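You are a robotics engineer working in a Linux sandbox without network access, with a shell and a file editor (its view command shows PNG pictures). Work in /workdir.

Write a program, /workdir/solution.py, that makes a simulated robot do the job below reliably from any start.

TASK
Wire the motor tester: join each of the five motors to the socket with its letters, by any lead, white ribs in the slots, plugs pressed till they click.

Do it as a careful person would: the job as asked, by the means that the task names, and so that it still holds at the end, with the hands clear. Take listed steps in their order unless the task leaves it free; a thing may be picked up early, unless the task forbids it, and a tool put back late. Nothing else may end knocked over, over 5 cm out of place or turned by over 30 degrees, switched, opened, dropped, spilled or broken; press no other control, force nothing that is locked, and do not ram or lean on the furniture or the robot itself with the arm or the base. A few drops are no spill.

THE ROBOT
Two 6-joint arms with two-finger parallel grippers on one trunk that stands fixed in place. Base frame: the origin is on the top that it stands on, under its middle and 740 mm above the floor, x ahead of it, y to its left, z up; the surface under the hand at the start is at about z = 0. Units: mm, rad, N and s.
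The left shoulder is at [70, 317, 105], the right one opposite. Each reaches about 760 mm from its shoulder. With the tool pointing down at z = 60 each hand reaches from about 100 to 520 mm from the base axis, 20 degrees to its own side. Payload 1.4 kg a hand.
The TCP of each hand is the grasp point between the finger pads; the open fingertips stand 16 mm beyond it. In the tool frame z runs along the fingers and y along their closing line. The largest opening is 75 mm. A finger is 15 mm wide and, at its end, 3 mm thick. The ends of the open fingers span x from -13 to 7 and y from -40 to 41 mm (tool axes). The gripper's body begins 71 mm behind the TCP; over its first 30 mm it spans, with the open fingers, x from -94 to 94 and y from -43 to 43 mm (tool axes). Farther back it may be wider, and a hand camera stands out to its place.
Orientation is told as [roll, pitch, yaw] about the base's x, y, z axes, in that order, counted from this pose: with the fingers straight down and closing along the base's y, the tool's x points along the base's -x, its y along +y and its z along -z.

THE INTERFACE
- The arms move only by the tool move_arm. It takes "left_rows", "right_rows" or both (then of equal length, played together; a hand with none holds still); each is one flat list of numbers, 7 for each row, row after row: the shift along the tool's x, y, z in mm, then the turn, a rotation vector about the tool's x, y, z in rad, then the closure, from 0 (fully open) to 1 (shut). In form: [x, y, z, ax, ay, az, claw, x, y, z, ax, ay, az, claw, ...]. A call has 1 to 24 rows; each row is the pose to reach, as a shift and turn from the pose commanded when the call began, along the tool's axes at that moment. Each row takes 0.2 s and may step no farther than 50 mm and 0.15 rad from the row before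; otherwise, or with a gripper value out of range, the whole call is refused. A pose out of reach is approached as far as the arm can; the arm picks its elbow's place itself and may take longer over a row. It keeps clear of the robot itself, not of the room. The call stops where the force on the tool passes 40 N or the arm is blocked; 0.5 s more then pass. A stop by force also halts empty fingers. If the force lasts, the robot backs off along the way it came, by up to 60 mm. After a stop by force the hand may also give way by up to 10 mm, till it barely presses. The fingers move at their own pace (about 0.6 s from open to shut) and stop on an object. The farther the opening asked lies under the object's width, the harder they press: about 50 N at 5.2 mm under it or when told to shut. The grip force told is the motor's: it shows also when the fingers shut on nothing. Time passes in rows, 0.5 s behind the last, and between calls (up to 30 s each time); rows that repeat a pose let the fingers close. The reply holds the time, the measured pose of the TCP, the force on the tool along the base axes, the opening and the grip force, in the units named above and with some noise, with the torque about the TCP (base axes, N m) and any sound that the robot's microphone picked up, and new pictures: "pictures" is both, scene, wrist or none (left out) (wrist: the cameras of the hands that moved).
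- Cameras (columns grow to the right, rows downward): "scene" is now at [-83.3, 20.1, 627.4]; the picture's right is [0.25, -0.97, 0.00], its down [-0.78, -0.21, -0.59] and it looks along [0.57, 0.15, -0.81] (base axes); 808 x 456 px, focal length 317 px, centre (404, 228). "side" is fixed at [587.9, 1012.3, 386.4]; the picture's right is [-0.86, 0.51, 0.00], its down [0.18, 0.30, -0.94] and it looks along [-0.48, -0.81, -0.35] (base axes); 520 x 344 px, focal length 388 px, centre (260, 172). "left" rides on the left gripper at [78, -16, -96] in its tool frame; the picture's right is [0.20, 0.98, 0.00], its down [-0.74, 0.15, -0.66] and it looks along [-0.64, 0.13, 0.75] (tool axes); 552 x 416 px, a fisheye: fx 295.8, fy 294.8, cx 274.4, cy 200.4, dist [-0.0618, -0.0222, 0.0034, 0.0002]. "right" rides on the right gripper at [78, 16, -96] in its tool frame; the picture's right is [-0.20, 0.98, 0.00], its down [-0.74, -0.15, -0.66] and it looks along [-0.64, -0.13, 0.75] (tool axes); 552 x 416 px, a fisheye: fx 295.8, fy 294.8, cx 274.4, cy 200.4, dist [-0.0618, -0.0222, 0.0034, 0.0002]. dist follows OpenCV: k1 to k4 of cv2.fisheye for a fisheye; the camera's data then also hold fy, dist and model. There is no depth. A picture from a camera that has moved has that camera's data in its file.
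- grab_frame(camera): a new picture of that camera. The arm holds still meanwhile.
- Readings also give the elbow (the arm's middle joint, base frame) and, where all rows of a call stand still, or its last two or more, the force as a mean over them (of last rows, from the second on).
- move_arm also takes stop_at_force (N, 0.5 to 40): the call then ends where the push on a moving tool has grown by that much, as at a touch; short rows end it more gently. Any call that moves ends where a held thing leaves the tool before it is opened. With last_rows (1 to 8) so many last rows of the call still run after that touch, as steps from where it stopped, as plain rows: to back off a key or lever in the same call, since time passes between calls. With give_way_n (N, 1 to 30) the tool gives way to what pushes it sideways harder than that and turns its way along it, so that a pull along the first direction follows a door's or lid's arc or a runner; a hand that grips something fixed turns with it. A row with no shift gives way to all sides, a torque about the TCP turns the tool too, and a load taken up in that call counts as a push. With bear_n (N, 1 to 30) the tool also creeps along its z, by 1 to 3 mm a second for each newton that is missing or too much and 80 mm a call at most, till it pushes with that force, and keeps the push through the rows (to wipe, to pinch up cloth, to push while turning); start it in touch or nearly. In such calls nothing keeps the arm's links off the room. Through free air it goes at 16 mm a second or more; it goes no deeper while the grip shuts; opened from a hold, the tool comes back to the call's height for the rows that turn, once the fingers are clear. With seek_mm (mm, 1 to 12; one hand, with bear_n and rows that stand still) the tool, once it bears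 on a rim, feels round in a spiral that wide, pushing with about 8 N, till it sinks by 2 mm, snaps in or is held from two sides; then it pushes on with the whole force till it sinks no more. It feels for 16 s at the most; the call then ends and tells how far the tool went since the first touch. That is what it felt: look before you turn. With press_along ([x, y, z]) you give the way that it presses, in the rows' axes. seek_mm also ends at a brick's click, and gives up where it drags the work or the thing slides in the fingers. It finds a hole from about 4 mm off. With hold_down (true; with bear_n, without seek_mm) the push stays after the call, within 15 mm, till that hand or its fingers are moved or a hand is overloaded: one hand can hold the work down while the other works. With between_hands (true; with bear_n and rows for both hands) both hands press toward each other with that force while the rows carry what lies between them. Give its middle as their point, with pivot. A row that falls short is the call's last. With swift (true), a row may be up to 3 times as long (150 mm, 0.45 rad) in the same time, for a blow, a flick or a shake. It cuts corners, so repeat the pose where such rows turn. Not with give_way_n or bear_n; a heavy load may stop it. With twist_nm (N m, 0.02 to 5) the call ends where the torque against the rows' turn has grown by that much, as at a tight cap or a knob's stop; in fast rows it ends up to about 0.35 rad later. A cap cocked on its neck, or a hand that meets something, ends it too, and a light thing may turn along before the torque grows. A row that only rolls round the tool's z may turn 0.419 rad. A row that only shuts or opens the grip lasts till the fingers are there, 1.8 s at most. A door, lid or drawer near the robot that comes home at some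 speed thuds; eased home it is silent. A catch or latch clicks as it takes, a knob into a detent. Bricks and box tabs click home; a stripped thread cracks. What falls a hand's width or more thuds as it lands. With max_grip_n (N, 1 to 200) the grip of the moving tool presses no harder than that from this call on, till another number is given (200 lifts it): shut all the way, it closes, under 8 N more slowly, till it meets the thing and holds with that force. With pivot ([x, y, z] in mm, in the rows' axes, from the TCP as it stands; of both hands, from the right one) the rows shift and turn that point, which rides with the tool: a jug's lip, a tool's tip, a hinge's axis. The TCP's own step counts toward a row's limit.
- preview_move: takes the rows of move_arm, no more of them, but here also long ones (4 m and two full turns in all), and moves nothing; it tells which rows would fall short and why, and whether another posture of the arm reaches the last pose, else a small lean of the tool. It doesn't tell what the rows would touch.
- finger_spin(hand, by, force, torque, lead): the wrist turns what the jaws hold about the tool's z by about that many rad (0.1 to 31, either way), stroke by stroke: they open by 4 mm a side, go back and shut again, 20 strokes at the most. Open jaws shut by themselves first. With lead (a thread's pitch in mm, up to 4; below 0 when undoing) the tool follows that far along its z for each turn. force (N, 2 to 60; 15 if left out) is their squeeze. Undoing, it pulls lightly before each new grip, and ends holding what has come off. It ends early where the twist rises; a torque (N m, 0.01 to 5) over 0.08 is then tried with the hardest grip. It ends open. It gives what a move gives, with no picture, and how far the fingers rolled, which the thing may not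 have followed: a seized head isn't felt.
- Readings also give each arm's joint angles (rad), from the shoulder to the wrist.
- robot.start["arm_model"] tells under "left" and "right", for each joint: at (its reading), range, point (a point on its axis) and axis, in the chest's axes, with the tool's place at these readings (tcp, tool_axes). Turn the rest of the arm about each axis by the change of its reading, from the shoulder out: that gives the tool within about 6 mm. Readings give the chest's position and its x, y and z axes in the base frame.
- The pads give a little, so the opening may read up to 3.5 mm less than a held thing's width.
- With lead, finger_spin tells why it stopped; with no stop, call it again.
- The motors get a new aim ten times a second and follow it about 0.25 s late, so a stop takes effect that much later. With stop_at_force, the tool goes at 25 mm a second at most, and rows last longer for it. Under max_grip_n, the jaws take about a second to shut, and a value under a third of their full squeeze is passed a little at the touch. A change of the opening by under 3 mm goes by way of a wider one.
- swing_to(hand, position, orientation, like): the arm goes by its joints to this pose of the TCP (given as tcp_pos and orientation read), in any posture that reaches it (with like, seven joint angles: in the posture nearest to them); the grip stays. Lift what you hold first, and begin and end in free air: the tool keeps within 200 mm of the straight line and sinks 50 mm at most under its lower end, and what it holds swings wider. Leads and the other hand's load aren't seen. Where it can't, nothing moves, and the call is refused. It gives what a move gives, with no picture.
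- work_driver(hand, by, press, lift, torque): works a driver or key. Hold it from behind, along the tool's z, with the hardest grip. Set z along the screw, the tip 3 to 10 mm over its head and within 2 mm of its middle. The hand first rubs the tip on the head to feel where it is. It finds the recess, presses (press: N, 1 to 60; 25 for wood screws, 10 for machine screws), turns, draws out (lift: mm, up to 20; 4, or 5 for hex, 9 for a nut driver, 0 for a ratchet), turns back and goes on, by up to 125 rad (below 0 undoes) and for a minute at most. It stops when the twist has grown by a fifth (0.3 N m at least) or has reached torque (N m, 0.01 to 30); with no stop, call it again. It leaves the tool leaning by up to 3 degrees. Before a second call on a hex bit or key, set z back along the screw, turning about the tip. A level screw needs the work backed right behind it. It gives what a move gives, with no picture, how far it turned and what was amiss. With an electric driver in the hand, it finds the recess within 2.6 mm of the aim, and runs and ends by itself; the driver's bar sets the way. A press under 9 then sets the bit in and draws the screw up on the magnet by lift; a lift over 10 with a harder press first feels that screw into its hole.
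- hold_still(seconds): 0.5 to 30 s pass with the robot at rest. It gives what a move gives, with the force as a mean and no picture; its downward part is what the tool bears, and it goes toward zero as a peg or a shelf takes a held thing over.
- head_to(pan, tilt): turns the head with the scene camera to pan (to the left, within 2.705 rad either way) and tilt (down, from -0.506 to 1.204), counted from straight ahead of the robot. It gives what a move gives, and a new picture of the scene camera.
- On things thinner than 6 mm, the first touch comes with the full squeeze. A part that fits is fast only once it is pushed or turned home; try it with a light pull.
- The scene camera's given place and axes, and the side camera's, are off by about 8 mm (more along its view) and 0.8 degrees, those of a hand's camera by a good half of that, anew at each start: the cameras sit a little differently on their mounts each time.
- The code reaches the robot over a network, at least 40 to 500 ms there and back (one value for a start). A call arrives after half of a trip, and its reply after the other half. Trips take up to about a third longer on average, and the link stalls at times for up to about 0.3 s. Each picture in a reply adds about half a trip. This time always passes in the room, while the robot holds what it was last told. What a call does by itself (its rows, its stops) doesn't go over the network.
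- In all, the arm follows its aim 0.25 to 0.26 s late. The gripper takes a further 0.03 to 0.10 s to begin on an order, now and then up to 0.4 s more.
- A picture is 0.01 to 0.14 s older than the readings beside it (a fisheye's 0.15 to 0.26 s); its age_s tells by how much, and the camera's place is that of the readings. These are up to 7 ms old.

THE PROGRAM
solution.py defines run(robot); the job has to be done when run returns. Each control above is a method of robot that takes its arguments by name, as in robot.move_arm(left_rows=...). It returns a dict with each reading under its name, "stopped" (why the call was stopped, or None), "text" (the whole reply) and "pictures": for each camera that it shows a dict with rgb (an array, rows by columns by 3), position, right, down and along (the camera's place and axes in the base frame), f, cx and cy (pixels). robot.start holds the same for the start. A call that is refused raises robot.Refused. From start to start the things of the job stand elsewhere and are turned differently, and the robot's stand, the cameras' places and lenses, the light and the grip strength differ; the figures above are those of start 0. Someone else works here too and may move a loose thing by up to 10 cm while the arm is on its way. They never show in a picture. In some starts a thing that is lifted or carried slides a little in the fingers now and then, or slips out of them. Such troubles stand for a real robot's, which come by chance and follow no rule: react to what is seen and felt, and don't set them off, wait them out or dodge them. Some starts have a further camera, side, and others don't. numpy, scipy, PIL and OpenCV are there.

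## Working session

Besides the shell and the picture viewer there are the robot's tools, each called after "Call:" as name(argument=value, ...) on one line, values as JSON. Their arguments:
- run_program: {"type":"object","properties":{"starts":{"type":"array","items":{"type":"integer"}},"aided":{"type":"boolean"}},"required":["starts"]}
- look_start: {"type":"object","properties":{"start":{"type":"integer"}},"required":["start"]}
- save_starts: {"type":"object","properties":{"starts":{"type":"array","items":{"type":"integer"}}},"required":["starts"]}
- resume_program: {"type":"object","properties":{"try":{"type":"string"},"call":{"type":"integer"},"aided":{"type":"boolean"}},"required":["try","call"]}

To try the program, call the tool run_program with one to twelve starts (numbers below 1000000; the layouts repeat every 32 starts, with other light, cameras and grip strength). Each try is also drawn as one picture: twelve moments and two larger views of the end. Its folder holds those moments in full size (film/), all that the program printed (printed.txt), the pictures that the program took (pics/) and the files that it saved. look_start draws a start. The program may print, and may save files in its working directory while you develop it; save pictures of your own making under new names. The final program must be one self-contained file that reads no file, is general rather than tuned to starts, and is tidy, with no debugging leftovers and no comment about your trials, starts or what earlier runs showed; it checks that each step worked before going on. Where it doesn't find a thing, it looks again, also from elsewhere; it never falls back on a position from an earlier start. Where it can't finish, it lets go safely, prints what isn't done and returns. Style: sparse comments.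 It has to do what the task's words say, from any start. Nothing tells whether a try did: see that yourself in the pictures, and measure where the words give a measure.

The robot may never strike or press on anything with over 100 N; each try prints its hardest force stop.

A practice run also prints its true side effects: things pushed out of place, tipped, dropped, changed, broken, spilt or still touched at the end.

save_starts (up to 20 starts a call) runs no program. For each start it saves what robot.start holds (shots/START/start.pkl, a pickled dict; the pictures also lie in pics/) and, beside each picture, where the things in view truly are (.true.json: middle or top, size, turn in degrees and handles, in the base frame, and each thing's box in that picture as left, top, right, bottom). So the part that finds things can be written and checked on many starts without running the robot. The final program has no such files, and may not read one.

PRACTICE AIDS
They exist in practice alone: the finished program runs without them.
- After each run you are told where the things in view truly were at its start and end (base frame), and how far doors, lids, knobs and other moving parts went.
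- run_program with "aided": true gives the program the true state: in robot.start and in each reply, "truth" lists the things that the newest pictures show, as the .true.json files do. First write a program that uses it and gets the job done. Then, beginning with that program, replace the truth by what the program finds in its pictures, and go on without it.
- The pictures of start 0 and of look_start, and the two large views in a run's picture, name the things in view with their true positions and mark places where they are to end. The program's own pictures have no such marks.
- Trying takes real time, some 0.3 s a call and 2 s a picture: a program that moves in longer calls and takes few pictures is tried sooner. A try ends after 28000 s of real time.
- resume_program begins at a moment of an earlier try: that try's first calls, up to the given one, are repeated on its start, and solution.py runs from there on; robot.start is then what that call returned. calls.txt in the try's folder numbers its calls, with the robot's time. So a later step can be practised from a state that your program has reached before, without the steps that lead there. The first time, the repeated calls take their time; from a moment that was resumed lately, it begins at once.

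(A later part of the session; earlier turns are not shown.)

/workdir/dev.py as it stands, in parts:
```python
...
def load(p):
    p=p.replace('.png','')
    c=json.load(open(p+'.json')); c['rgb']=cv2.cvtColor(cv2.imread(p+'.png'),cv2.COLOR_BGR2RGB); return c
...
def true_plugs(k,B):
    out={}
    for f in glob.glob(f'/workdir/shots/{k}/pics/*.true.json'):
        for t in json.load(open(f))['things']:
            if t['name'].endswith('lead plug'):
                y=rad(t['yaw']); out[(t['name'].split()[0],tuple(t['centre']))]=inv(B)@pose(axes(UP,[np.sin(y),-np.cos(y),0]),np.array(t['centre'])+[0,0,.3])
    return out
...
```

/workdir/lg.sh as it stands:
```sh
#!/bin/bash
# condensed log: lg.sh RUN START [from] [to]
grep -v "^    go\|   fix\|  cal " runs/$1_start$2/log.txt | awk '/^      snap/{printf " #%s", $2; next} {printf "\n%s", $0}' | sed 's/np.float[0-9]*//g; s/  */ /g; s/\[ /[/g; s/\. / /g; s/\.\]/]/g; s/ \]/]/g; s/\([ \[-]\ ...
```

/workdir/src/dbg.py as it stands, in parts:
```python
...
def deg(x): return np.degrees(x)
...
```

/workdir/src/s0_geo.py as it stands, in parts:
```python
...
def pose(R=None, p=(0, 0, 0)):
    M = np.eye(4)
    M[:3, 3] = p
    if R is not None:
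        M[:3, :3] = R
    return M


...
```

```bash
cd /workdir; ls runs/024_start0 runs/024_start0/film | head -40; ls runs/024_start0/pics | tail -5; X="zzz" ./lg.sh 024 9
```

```text
runs/024_start0:
calls.txt
film
film.png
log.txt
pics
printed.txt
snap000.jpg
snap001.jpg
snap002.jpg
snap003.jpg
snap004.jpg
snap005.jpg
snap006.jpg
snap007.jpg
snap008.jpg
snap009.jpg
snap010.jpg
snap011.jpg
snap012.jpg
snap013.jpg
snap014.jpg
snap015.jpg
snap016.jpg
snap017.jpg
snap018.jpg
snap019.jpg
snap020.jpg
snap021.jpg
snap022.jpg
snap023.jpg
snap024.jpg
snap025.jpg
snap026.jpg
snap027.jpg
snap028.jpg
snap029.jpg
snap030.jpg
snap031.jpg
snap032.jpg
202_left.png
203_scene.json
203_scene.png
204_side.json
204_side.png

fingers 1.0 [78.8 -15.6 -97.7] [179 147 98]
{'red': [[-173.0, 162.0, 8.0]], 'orange': [[66.0, -223.0, 7.0], [109.0, -226.0, 7.0]], 'yellow': [], 'green': [[107.0, 260.0, 8.0], [65.0, 265.0, 7.0]], 'blue': [[-53.0, 
== green ('motor', 0) 0 t 18.5 call 6
 plug [109.2 261.7 8.1] nose [-.2 -1 .2] rib [0 .1 1] .91 [(0.5)] <[68 258 6] y-5 t90> <[112 254 6] y-5 t90> #0
 plug [65.6 265.2 8.3] nose [-.1 -1 .2] rib [-0 .2 1] .89 [(0.5)] <[68 258 6] y-5 t90> <[112 254 6] y-5 t90> #1
 grasp 1.95 90 0 True
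 near [108.9 260.9 6.6] [-.1 -1 0] [-0 0 1] .92 gap -.2 <[68 258 6] y-5 t90> <[112 254 6] y-5 t90> #2
 near [109.3 262.2 5.9] [-.1 -1 0] [0 0 1] .97 gap -.7 <[68 258 6] y-5 t90> <[112 254 6] y-5 t90> #3
 down [0 -1.1 2.5] [14.7 -0 11] [-6.8, -5.0, .2] <[68 258 6] y-5 t90> <[112 254 6] y-5 t90>
 held [14.3 -.1 13.7] 91 0 .98 (0.80) w 15.4 6.8 <[68 258 6] y-5 t90> <[111 252 35] y-4 t91> #4
 pivot 1.36 [62.9 187.1 53.4] [0 -1 0] goal 0 [-8 24]
 wall [-.6 -1.9 2.1] [-0 .4 .1] <[45 187 15] y-4 t47> <[66 161 45] y0 t0>
 held [-3.3 .4 26.8] -3 0 .86 (0.71) w 15.7 6.5 <[47 186 16] y-7 t43> <[67 167 79] y0 t1> #5
 held [-4.6 .8 29.8] -5 0 .88 (0.72) w 15.0 31.0 <[61 183 16] y-123 t39> <[49 131 94] y-89 t4> #6
 held [-6.3 1.4 32.8] -2 0 .91 (0.75) w 15.0 30.9 <[63 183 15] y-121 t45> <[56 132 85] y-90 t5> #7
 miss [-.5 -.3 0] nose [-1.7 -.6 2.7] 
 pressed [3.4 1.2 -9.2] [.3, -.5, 22.3] <[63 183 15] y-121 t46> <[57 132 78] y-90 t5>
 held [-7.2 -.3 32.6] 0 0 .91 (0.74) w 15.0 32.0 <[62 182 16] y-127 t38> <[47 129 99] y-90 t6> #8
 held [-6.9 .1 32.4] -2 0 .91 (0.71) w 15.0 31.4 <[63 183 16] y-127 t40> <[50 135 88] y-90 t4> #9
 miss [-2 1.6 0] nose [-4.5 1.1 4.3] 
 held [-7.2 -.1 32.3] 0 0 .9 (0.74) w 15.0 31.3 <[63 183 16] y-127 t40> <[51 135 91] y-89 t6> #10
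 miss [-.5 1.8 0] nose [-4.2 1.1 6.9] 
 held [-7.3 .2 32.5] 0 0 .91 (0.74) w 15.0 31.8 <[63 183 16] y-127 t40> <[52 132 88] y-90 t4> #11
 miss [-.4 -.3 0] nose [-3 -.8 4.5] 
 pressed [1.2 -1.5 -8.9] [-2.2, -.9, 18.9] <[64 183 15] y-125 t44> <[56 132 78] y-90 t4>
 held [-7.5 -.7 32.3] 1 0 .92 (0.74) w 15.0 31.5 <[64 181 16] y-133 t35> <[46 130 102] y-90 t4> #12
 held [-7.2 -.2 32.4] 0 0 .9 (0.73) w 15.0 31.9 <[65 182 16] y-133 t38> <[50 132 90] y-90 t4> #13
 miss [-.4 -1.1 0] nose [-4.1 -1.7 6.2] 
 HEARD snap call 32
 pressed snap [3.8 .3 -16.1] [1.0, .8, 13.0] <[68 183 15] y-130 t46> 
 rise ('motor', 0) [-0 .3 1.5] .61 <[65 185 16] y-134 t38>  #14
== green ('box', 2) 0 t 87.1 call 36
 plug [66.6 185.8 18.3] nose [.1 -.4 .9] rib [-.9 .4 .3] .52 [.0] <[66 184 15] y-121 t48>  #15
 plug [59.7 189 16.8] nose [-.7 -0 -.7] rib [-.5 .7 .5] .61 [(0.5), .0] <[64 183 16] y-123 t41>  #16
 plug [59.4 189.9 18] nose [-.6 -.1 -.8] rib [-.6 .7 .4] .68 [.0, (0.5), .0] <[63 184 16] y-115 t37>  #17
 grasp 1.53 25 0 True
 near [62.3 188.2 16.9] [-.6 -0 -.8] [-.6 .6 .5] .93 gap -.1 <[66 182 15] y-116 t47>  #18
 near [63 189.3 16.6] [-.7 -0 -.7] [-.5 .7 .5] .88 gap -.2 <[68 184 13] y-120 t65>  #19
 down [1.1 .6 1.8] [4 0 18.7] [1.2, 2.4, 3.8] <[67 186 11] y-124 t74> 
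 held [3.5 .7 20.4] 30 1 .87 (0.86) w 11.5 22.0 <[65 180 37] y162 t72>  #20
 pivot .65 [-46.3 151 45.3] [0 -1 0] goal 0 [-24 24]
 wall [-.3 5.9 1.3] [.2 -1.7 -0] <[-42 143 22] y-88 t37> 
 held [-.9 .2 20.7] 24 1 .86 (0.85) w 11.5 20.9 <[-45 139 53] y-87 t37>  #21
 held [-2 .2 22.8] 35 1 .89 (0.87) w 11.5 35.3 <[-53 -24 65] y-91 t13>  #22
 !! the plug has turned in the fingers
 lay [-115 215.3 36.1] [-.7 .6 .4]
== green ('box', 2) 1 t 171.6 call 65
 plug [-110.8 215.4 8.4] nose [-1 -.2 -0] rib [-.2 1 .2] .87 [.0] <[-109 207 10] y-135 t77>  #23
 plug [-111.6 213.8 10.9] nose [-1 -.1 -.2] rib [-.1 1 .2] .84 [(0.47), .0] <[-109 207 10] y-135 t77>  #24
 grasp 1.19 60 1 True
 near [-112.1 213.5 11.3] [-1 -.1 -.3] [-.1 1 .2] .91 gap -.1 <[-109 207 10] y-135 t77>  #25
 near [-112.8 214.7 10.6] [-1 -.1 -.2] [-.1 1 .2] .93 gap -.1 <[-109 207 10] y-135 t77>  #26
 down [.5 1 1.2] [11.5 0 13.8] [-1.3, -1.5, 4.7] <[-109 207 10] y-135 t77> 
 held [9.9 .9 15.8] 55 1 .94 (0.88) w 12.2 6.0 <[-110 208 44] y-128 t78>  #27
 pivot .5 [-87.1 152.2 43.2] [0 -1 0] goal 0 [-24 24]
 wall [.2 -2.6 1.8] [.3 .5 0] <[-83 138 27] y-90 t11> 
 held [-6.9 -.2 20.3] 4 1 .86 (0.85) w 12.2 5.5 <[-86 145 61] y-90 t10>  #28
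 held [-9.2 -0 23.3] 7 1 .91 (0.90) w 11.5 34.7 <[-46 -16 74] y-90 t7>  #29
 held [-11.1 0 26.3] 7 1 .91 (0.90) w 11.5 34.4 <[-49 -10 64] y-90 t4>  #30
 miss [2.9 2 0] nose [3.3 -1.4 4.2] 
 held [-10.7 .3 26.3] 6 1 .91 (0.88) w 11.5 34.7 <[-51 -14 65] y-90 t3>  #31
 miss [-.4 -1 0] nose [.2 -5.2 5.1] 
 HEARD snap call 84
 pressed snap [-2 2.8 -12.6] [.6, 1.2, 11.7]  
 rise ('box', 2) [-.1 -0 -.9] .77   #32
== red ('box', 1) 0 t 225.1 call 88
 plug [-178.2 150.8 8] nose [-.3 -.9 .2] rib [.1 .1 1] .88 [(0.5)] <[-217 160 6] y-19 t90> <[-176 145 6] y-19 t90> #33
 plug [-219.8 165.7 7] nose [-.3 -1 .1] rib [.1 .1 1] .77 [(0.5)] <[-217 160 6] y-19 t90> <[-176 145 6] y-19 t90> #34
 grasp 1.86 80 0 True
 near [-178.5 151.3 6.4] [-.3 -.9 -0] [0 -0 1] .92 gap -.1 <[-217 160 6] y-19 t90> <[-176 145 6] y-19 t90> #35
 near [-178.6 151.3 6.1] [-.3 -.9 -0] [0 -0 1] .92 gap -.3 <[-217 160 6] y-19 t90> <[-176 145 6] y-19 t90> #36
 down [-.1 -.3 1] [13.5 -0 13.3] [.1, 2.2, 1.0] <[-217 160 6] y-19 t90> <[-176 145 6] y-19 t90>
 held [10 1.1 17.8] 62 0 .93 (0.79) w 15.4 6.6 <[-217 160 6] y-19 t90> <[-174 146 41] y-19 t90> #37
 pivot .45 [-86.9 150.9 40.5] [0 -1 0] goal -2 [-24 4]
 wall [-1.7 -1.3 -.7] [-.5 .5 -0] <[-216 153 8] y-48 t75> <[-85 135 23] y0 t0>
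 held [-6.5 .1 23.6] -6 0 .92 (0.76) w 15.7 5.6 <[-217 152 10] y-48 t66> <[-85 139 58] y0 t0> #38
 held [-7.8 .2 26.7] -5 0 .93 (0.76) w 15.0 31.1 <[-44 177 17] y-102 t31> <[-58 43 71] y-89 t3> #39
 held [-7.9 .2 26.6] -7 0 .94 (0.76) w 15.0 31.2 <[-47 175 16] y-91 t34> <[-56 43 63] y-90 t4> #40
 miss [-.8 .1 -0] nose [-3.4 -.4 5] 
 HEARD snap call 103
 pressed snap [1.6 .1 -11.3] [.0, .3, 14.8] <[-48 178 17] y-81 t29> 
 rise ('box', 1) [-0 .2 .3] .77 <[-42 180 16] y-107 t38>  #41
== red ('motor', 3) 0 t 269.9 call 107
 plug [-45 186.5 15.8] nose [-.4 .4 -.8] rib [-.8 .3 .5] .86 [(0.5)] <[-40 181 14] y-115 t42>  #42
 grasp .84 40 0 True
 near [-43.7 187.7 15.4] [-.5 .3 -.8] [-.7 .3 .6] .92 gap -.1 <[-40 182 14] y-117 t44>  #43
 near [-43.9 188.1 13.4] [-.7 .4 -.7] [-.6 .3 .7] .92 gap -.3 <[-40 182 13] y-119 t49>  #44
 near [-38.1 187.5 11.7] [-.7 .4 -.5] [-.4 .3 .9] .93 gap -.2 <[-34 183 11] y-124 t60>  #45
 near [-17.6 184.5 11.4] [-.7 .5 -.5] [-.3 .4 .9] .84 gap -.1 <[-14 181 13] y-134 t51>  #46
 HEARD pop call 113
 near [-.7 180.3 11.7] [-.7 .6 -.4] [-0 .5 .9] .76 gap -.0 <[2 176 14] y-152 t52>  #47
 down [-.7 .2 .3] [15.3 .5 10.2] [-3.5, -2.4, 5.2] <[-2 179 10] y-157 t67> 
 !! the fingers stand 3.1 mm apart
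== red ('motor', 3) 1 t 302.4 call 120
 plug [-11.2 184.6 11.9] nose [-.3 .8 -.5] rib [-.1 .5 .9] .88 [(0.5)] <[-8 179 10] y-153 t68>  #48
 grasp 2.05 65 0 True
 near [-11 185.2 11.7] [-.5 .8 -.4] [-0 .5 .9] .91 gap -.2 <[-8 179 10] y-153 t68>  #49
 near [-11.1 185.2 11.2] [-.5 .8 -.4] [-0 .5 .9] .95 gap -.3 <[-8 179 10] y-153 t68>  #50
 down [3.3 4.6 9.7] [12.3 .4 14.7] [-2.2, 3.2, 18.2] <[-8 179 10] y-153 t68> 
 !! the fingers closed to .0 mm
== red ('motor', 3) 2 t 325.6 call 130
 plug [-7.4 190.8 11] nose [-.2 .9 -.5] rib [-.1 .5 .9] .9 [(0.5)] <[-3 185 9] y-159 t69>  #51
 grasp 1.69 65 0 True
 near [-6.9 192 10.4] [-.3 .8 -.4] [-.1 .4 .9] .93 gap -.2 <[-3 185 9] y-159 t70> #52
 near [-6 190.5 9.6] [-.3 .9 -.4] [-.1 .3 .9] .96 gap -.2 <[-3 185 9] y-159 t70>  #53
 !! stopped in row 3 (left hand): the force on the tool passed its limit at 40 N (the readings are from after the stop); the commanded pose is now the measured one
== orange ('motor', 4) 0 t 345.7 call 138
 plug [66.9 -225.8 6.5] nose [.1 1 -.1] rib [0 .1 1] .89 [(0.5)] <[70 -231 6] y176 t90> <[114 -234 6] y176 t90> #54
 plug [110.5 -229 6.7] nose [.1 1 -.1] rib [-0 .1 1] .83 [(0.5)] <[70 -231 6] y176 t90> <[114 -234 6] y176 t90> #55
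 grasp 1.31 75 0 True
 near [112.4 -226.8 6.7] [.1 1 -.1] [-0 .1 1] .8 gap -.2 <[70 -231 6] y176 t90> <[114 -234 6] y176 t90> #56
 near [113.3 -227.7 6] [.1 1 -0] [0 0 1] .85 gap -.4 <[70 -231 6] y176 t90> <[114 -234 6] y176 t90> #57
 down [2.2 -2.5 2.2] [12.5 0 14.8] [1.9, -2.5, 2.5] <[70 -231 6] y176 t90> <[114 -234 6] y176 t90>
 held [10.7 .5 18.5] 68 0 .72 (0.59) w 15.7 5.7 <[70 -231 6] y176 t90> <[118 -236 38] y176 t86> #58
 pivot .36 [62.5 -181 60.7] [0 1 0] goal 0 [-8 24]
 wall [.2 5.2 -.5] [.3 1.1 -.2] <[60 -198 14] y178 t56> <[66 -173 45] y-180 t0>
 held [-7 -.3 26.4] -5 0 .8 (0.65) w 15.7 4.9 <[64 -198 16] y-179 t45> <[66 -182 81] y180 t1> #59
 held [-9.3 1 29.4] -5 0 .85 (0.71) w 15.0 30.4 <[72 -194 16] y-77 t36> <[50 -149 96] y-91 t3> #60
 held [-8.9 .6 29.3] -7 0 .84 (0.70) w 15.0 30.6 <[73 -194 15] y-78 t41> <[53 -147 84] y-90 t5> #61
 miss [-2.7 -.2 0] nose [-4.1 -.5 2.7] 
 held [-9.1 .6 29.3] -6 0 .86 (0.72) w 15.0 30.3 <[74 -194 15] y-78 t42> <[56 -147 86] y-90 t5> #62
 miss [1.3 -.1 0] nose [-1.4 -.7 5.4] 
 HEARD snap call 157
 pressed popsnap [2.8 -.3 -14.2] [.9, .3, 12.9] <[75 -194 14] y-78 t47> 
 rise ('motor', 4) [0 -.3 1.7] .52 <[72 -195 16] y-75 t37>  #63
== orange ('box', 3) 0 t 399.8 call 161
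 plug [69.3 -187 16.4] nose [-.6 -0 -.8] rib [-.7 -.4 .6] .89 [(0.5)] <[72 -194 15] y-76 t46>  #64
 grasp 1.6 35 0 True
 near [69.4 -186.5 16.1] [-.6 -0 -.8] [-.7 -.4 .6] .9 gap -.1 <[72 -193 15] y-67 t46>  #65
 near [71.5 -188.3 15] [-.8 -0 -.6] [-.6 -.4 .7] .93 gap -.3 <[75 -194 14] y-70 t56>  #66
 near [72.7 -192.6 15.4] [-.8 .1 -.6] [-.6 -.5 .6] .4 gap -.1 <[77 -199 12] y-66 t73>  #67
 !! the plug is not where it was
== orange ('box', 3) 1 t 418.4 call 168
END seated 4 t 422.1
```

View /workdir/start0/pics/000_scene.png

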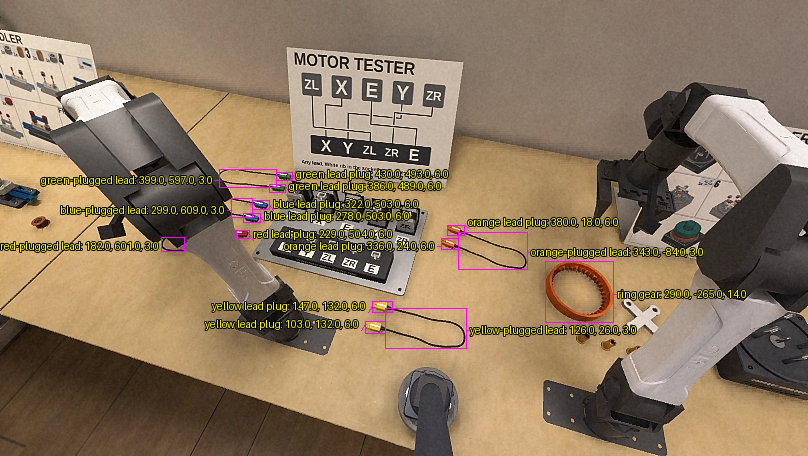

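```bash
cd /workdir; cat > t20.py <<'E'
import cv2,glob,sys,numpy as np
ims=[]
for s in (0,1,3,9,14,22):
    for cam,box in (('side',(100,60,420,300)),('scene',(200,80,520,320))):
        f=sorted(glob.glob(f'runs/024_start{s}/pics/*_{cam}.png'))
        if len(f)>1:
            im=cv2.imread(f[-1])[box[1]:box[3],box[0]:box[2]]; im=cv2.resize(im,None,fx=1.5,fy=1.5,interpolation=cv2.INTER_CUBIC); cv2.putText(im,f'{s} {cam}',(4,16),0,.6,(0,0,255),2); ims.append(im)
print(len(ims))
while len(ims)%3: ims.append(np.zeros_like(ims[0]))
cv2.imwrite('v/a.png',np.vstack([np.hstack(ims[i:i+3]) for i in range(0,len(ims),3)]))
E
python3 t20.py; ls runs/024_start0/film
```

```text
12
00_0s.png
01_30s.png
02_47s.png
03_72s.png
04_101s.png
05_123s.png
06_160s.png
07_190s.png
08_245s.png
09_308s.png
10_369s.png
11_434s.png
```

View /workdir/v/a.png

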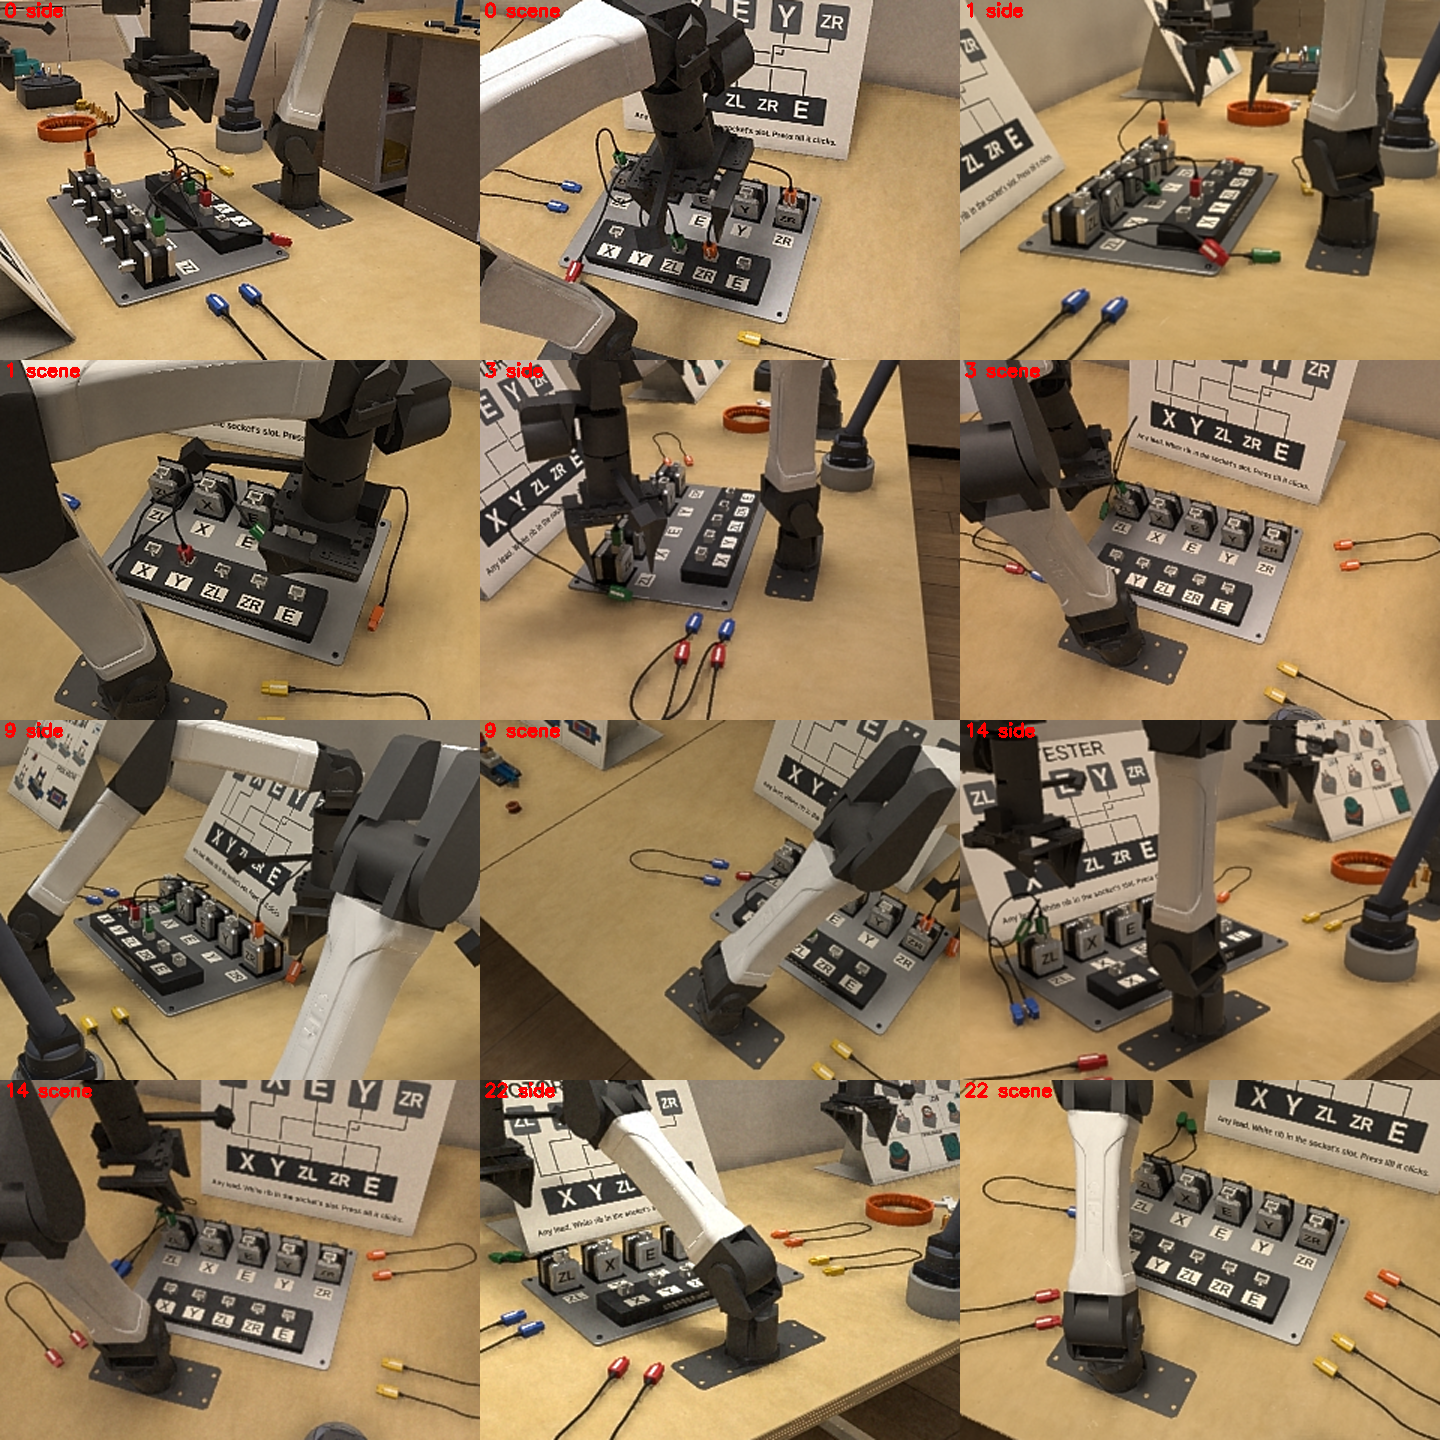

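```bash
cd /workdir
cat > t21.py <<'E'
from dev import *
Bs=pickle.load(open('boards.pkl','rb'))
for k in range(32):
    B=Bs[k]; B=B[-1] if isinstance(B,tuple) else B
    O=np.r_[np.round((B[:2,3]-[297,270])/50)*50+[297,270],0]
    T=true_plugs(k,pose(None,O)); s=f'{k:2d} {O[0]:.0f},{O[1]:.0f}'
    for c in ('green','blue','red','orange','yellow'):
        L=sorted([P for (cc,_),P in T.items() if cc==c],key=lambda P:-P[0,3])
        if L:
            P=L[0]; s+=f' {c[0]}{len(L)} {P[0,3]:4.0f},{P[1,3]:4.0f} {deg(np.arctan2(P[0,2],abs(P[1,2]))):3.0f}'
        else: s+=' '*17
    print(s)
E
python3 t21.py
```

```text
 0 297,270 g2  133, 223   5 b2   25, 233   0 r2  -68, 234  14 o2   83,-252   8 y2 -150,-138  -1
 1 297,270 g2  107, 252  -2 b2   -3, 276  -5 r2  -74, 223 -32 o2   61,-282  22 y2 -170,-114 -16
 2 297,170 g2  181, 225 -22 b2   18, 264 -22 r2  -72, 221 -29 o2   19,-232 -25 y2 -136,-189 -26
 3 247,270 g2  131, 259  28 b2  -76, 216  -4 r2  -77, 274   6 o2  109,-256 -28 y2 -142,-227   8
 4 247,270 g2  176, 248  -9 b2   23, 250 -17 r2  -64, 221   5 o2    7,-265   5 y2 -134,-248  26
 5 247,320 g2  119, 255 -10 b2  -24, 229   2 r2 -125, 240  32 o2   13,-226  -3 y2 -146,-141  -9
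 6 297,320 g2  165, 232 -12 b2   20, 239  -9 r2  -96, 224 -18 o2   66,-261  27 y2 -127,-235 -15
 7 247,320 g2  101, 281  33 b2    4, 256 -16 r2  -84, 250  30 o2  141,-259  27 y2  -92,-244 -22
 8 297,270 g2  119, 242  10 b2   23, 256 -18 r2 -115, 212   2 o2   56,-236   0 y2 -181,-123 -14
 9 297,270 g2  109, 260  -5 b2  -12, 248  23 r2 -179, 151 -19 o2  111,-228   4 y2 -170,-144   1
10 297,220 g2  109, 222  -8 b2    7, 247  29 r2 -148, 184  11 o2  -84,-234   4 y2 -171,-192  19
11 297,270 g2   85, 269 -29 b2    6, 226  10 r2 -154, 164 -22 o2  118,-234 -14 y2 -184,-117 -34
12 297,270 g2  106, 254  -8 b2  -14, 245  18 r2 -107, 226  32 o2   32,-234  18 y2  -59,-221  13
13 297,270 g2  152, 259  23 b2   -4, 237 -14 r2  -90, 241 -21 o2  100,-241  15 y2 -182,-136  -0
14 247,220 g2  101, 221   9 b2    2, 230 -18 r2 -167, 220 -28 o2  118,-213 -24 y2  -81,-273   0
15 247,220 g2   34, 229   5 b2  -49, 227  -1 r2 -190, 200  -5 o2   21,-219 -27 y2  -69,-273 -22
16 297,270 g2  116, 261  21 b2   23, 226 -18 r2  -72, 216   5 o2   28,-244   1 y2 -159,-128 -39
17 297,270 g2  134, 241   8 b2   18, 272  18 r2 -185, 168 -33 o2   58,-238 -39 y2 -194,-130  -7
18 297,270 g2  160, 242 -17 b2   -5, 254  19 r2  -86, 249  -3 o2   11,-255 -29 y2 -174,-201  -3
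19 297,270 g2  104, 227 -20 b2   25, 215  -5 r2  -71, 264 -20 o2   79,-253  31 y2 -188,-141  -8
20 297,270 g2   36, 213  -3 b2   20, 287  23 r2  -88, 267  36 o2  -18,-253  38 y2 -173,-168  -6
21 297,270 g2  201, 231   3 b2  -42, 267   1 r2 -124, 248  26 o2  -79,-226  -7 y2 -189,-151  -8
22 297,270 g2  204, 228   2 b2   10, 233   8 r2 -181, 182  36 o2   38,-264  10 y2  -89,-234  15
23 297,270 g2  148, 241 -25 b2   -6, 254   8 r2 -155, 217  18 o2   22,-219   4 y2 -112,-247   4
24 297,270 g2   97, 268 -16 b2  -28, 239  15 r2 -154, 173  29 o2   76,-232 -10 y2 -126,-206  25
25 297,270 g2  136, 237  18 b2   18, 243  -5 r2  -72, 272   1 o2   59,-269   2 y2 -196,-191   7
26 297,220 g2  100, 271 -12 b2  -49, 216 -12 r2  -61, 283  -2 o2  -25,-213   1 y2 -158, -98 -30
27 297,270 g2  163, 264  23 b2    8, 230  -6 r2  -97, 224 -14 o2  116,-243  23 y2 -175,-177  -7
28 297,220 g2  114, 272  24 b2    9, 222  -3 r2 -133, 255  15 o2   -2,-259  30 y2 -151,-224  -7
29 297,270 g2  100, 230 -14 b2   -8, 252  33 r2 -144, 124   0 o2   99,-257  12 y2 -164,-140 -11
30 297,320 g2   70, 219  -8 b2  -39, 236  22 r2 -155, 152  -6 o2   66,-259  11 y2 -113,-234  27
31 297,270 g2  137, 232  17 b2  -16, 244  26 r2 -158, 156 -29 o2  112,-241 -21 y2 -124,-235  28
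```

```bash
cd /workdir; python3 - <<'E'
import json,glob
d=json.load(open(glob.glob('/workdir/shots/22/pics/*scene*.true.json')[0]))
for t in d['things']:
    if 'plug' not in t['name']: print({k:v for k,v in t.items() if k!='box'})
E
X="zzz" ./lg.sh 024 22 | head -40
```

```text
{'name': 'ring gear', 'centre': [290.0, -265.0, 14.0], 'size': [128.0, 128.0, 27.0], 'yaw': -90.0, 'tilt': 0, 'foot_top_z': [0.0, 27.0]}

fingers .9256198347107438 [80 -16.2 -99] [171 137 88]
{'red': [[-181.0, 183.0, 7.0]], 'orange': [[-6.0, -255.0, 7.0], [37.0, -262.0, 7.0]], 'yellow': [[-86.0, -225.0, 8.0], [-131.0, -225.0, 6.0]], 'green': [[159.0, 226.0, 7.
== green ('motor', 0) 0 t 21.7 call 6
 plug [161.6 228.1 6.4] nose [.1 -1 -.1] rib [0 -.1 1] .88 [(0.5)] <[161 218 6] y2 t90> <[205 220 6] y2 t90> #0
 plug [205.8 229.7 6.7] nose [.1 -1 -.1] rib [-0 -.1 1] .8 [(0.5)] <[161 218 6] y2 t90> <[205 220 6] y2 t90> #1
 grasp 2.3 85 0 True
 near [205.6 229 6.2] [0 -1 -0] [0 -0 1] .89 gap -.2 <[161 218 6] y2 t90> <[205 220 6] y2 t90> #2
 near [207.6 235.1 7] [0 -1 -0] [.1 -0 1] .91 gap -.1 <[161 218 6] y2 t90> <[205 220 6] y2 t90> #3
 near [207.6 235.1 7] [0 -1 -0] [.1 -0 1] .0 gap -.1 <[161 218 6] y2 t90> <[198 216 6] y4 t90> #4
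 !! the plug is not where it was
== green ('motor', 0) 1 t 44.2 call 13
 plug [161.8 228.4 6.2] nose [.1 -1 -.1] rib [0 -.1 1] .89 [(0.5)] <[161 218 6] y2 t90> <[198 216 6] y4 t90> #5
 plug [198.8 225.9 6.4] nose [.1 -1 -0] rib [0 -0 1] .85 [(0.5)] <[161 218 6] y2 t90> <[198 216 6] y4 t90> #6
 grasp 2.28 85 0 True
 near [198.2 225 6.5] [.1 -1 -0] [0 -0 1] .87 gap -.2 <[161 218 6] y2 t90> <[198 216 6] y4 t90> #7
 near [196.5 224.2 6.2] [.1 -1 0] [0 0 1] .91 gap -.5 <[161 218 6] y2 t90> <[198 216 6] y4 t90> #8
 down [1.2 2.6 2.8] [15.4 -.3 10.2] [-.2, .2, .3] <[161 218 6] y2 t90> <[198 216 6] y3 t90>
 held [17.3 1 12.1] 99 0 .92 (0.76) w 15.5 7.0 <[161 218 6] y2 t90> <[197 215 38] y3 t90> #9
 pivot 1.83 [64 190.2 51.6] [0 -1 0] goal 0 [-8 24]
 wall [-2.1 -5.5 -1.2] [-.7 1.1 -.2] <[149 204 8] y-11 t88> <[64 159 42] y0 t0>
 held [-3.2 .5 28] -7 0 .87 (0.72) w 15.8 5.4 <[151 203 9] y-15 t78> <[65 167 75] y0 t1> #10
 held [-5.1 1.8 30.9] -6 0 .81 (0.68) w 14.8 46.3 <[163 191 17] y-80 t21> <[47 130 93] y-89 t6> #11
 held [-4.7 1.7 30.7] -7 0 .81 (0.67) w 14.8 47.9 <[163 191 17] y-81 t21> <[53 131 86] y-89 t5> #12
 miss [-.4 .9 0] nose [-3.4 .2 6.5] 
 HEARD snap call 30
 pressed snap [2.5 .6 -12.1] [1.7, 1.4, 15.8] <[160 194 16] y-82 t31> 
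 rise ('motor', 0) [-.1 .3 4.1] .6 <[162 193 17] y-89 t24>  #13
== green ('box', 2) 0 t 105.4 call 34
 plug [147.9 202.2 8.8] nose [.9 -0 -.3] rib [-.3 .1 -.9] .82 [.0] <[149 193 9] y-96 t77>  #14
 plug [148.7 203 9.1] nose [1 -0 -.2] rib [-.2 -.7 -.7] .72 [.0, .0] <[154 197 12] y-73 t73>  #15
 plug [153.3 204.2 11.1] nose [.9 -.2 -.4] rib [-.4 -.8 -.5] .75 [.0, .0, .0] <[156 196 14] y-68 t58>  #16
 grasp 2.2 -45 3 True
 near [163 199.9 13.9] [.9 -.2 -.4] [-.5 -.7 -.5] .48 gap -.0 <[158 195 15] y-67 t52>  #17
 near [162.3 202.3 14.3] [.9 -.1 -.5] [-.4 -.6 -.6] .47 gap -.1 <[162 194 13] y-80 t61>  #18
 !! the plug has moved to where it cannot be taken this way
== green ('box', 2) 1 t 140.9 call 43
 plug [161.1 203.4 17.6] nose [-.7 0 .7] rib [-.7 -.4 -.6] .72 [.0] <[164 193 14] y-79 t54>  #19
 plug [145.9 215.8 16.5] nose [.6 -.3 -.7] rib [-.8 -.4 -.5] .41 [.0, .0] <[146 208 15] y-83 t43>  #20
 plug [145.8 215.6 16.3] nose [.6 -.3 -.7] rib [-.8 -.4 -.5] .28 [.0, .0, .0] <[126 177 17] y-86 t18>  #21
```

```bash
cd /workdir; cat snaps.py; python3 snaps.py 024_start9 15,16,17,18,19,20,42,46,47,50,53,67 6
```

```text
import sys,glob,cv2,numpy as np
run=glob.glob(f'runs/{sys.argv[1]}*')[0]; ids=[]
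for p in sys.argv[2].split(','):
    a=p.split('-'); ids+=list(range(int(a[0]),int(a[-1])+1))
ims=[cv2.imread(f'{run}/snap{i:03d}.jpg') for i in ids]; n=int(sys.argv[3]) if len(sys.argv)>3 else 7
h,w=ims[0].shape[:2]; M=np.zeros(((len(ims)+n-1)//n*h,n*w,3),np.uint8)
for k,i in enumerate(ims): M[k//n*h:k//n*h+h,k%n*w:k%n*w+w]=i
cv2.imwrite('v/a.png',M)
```

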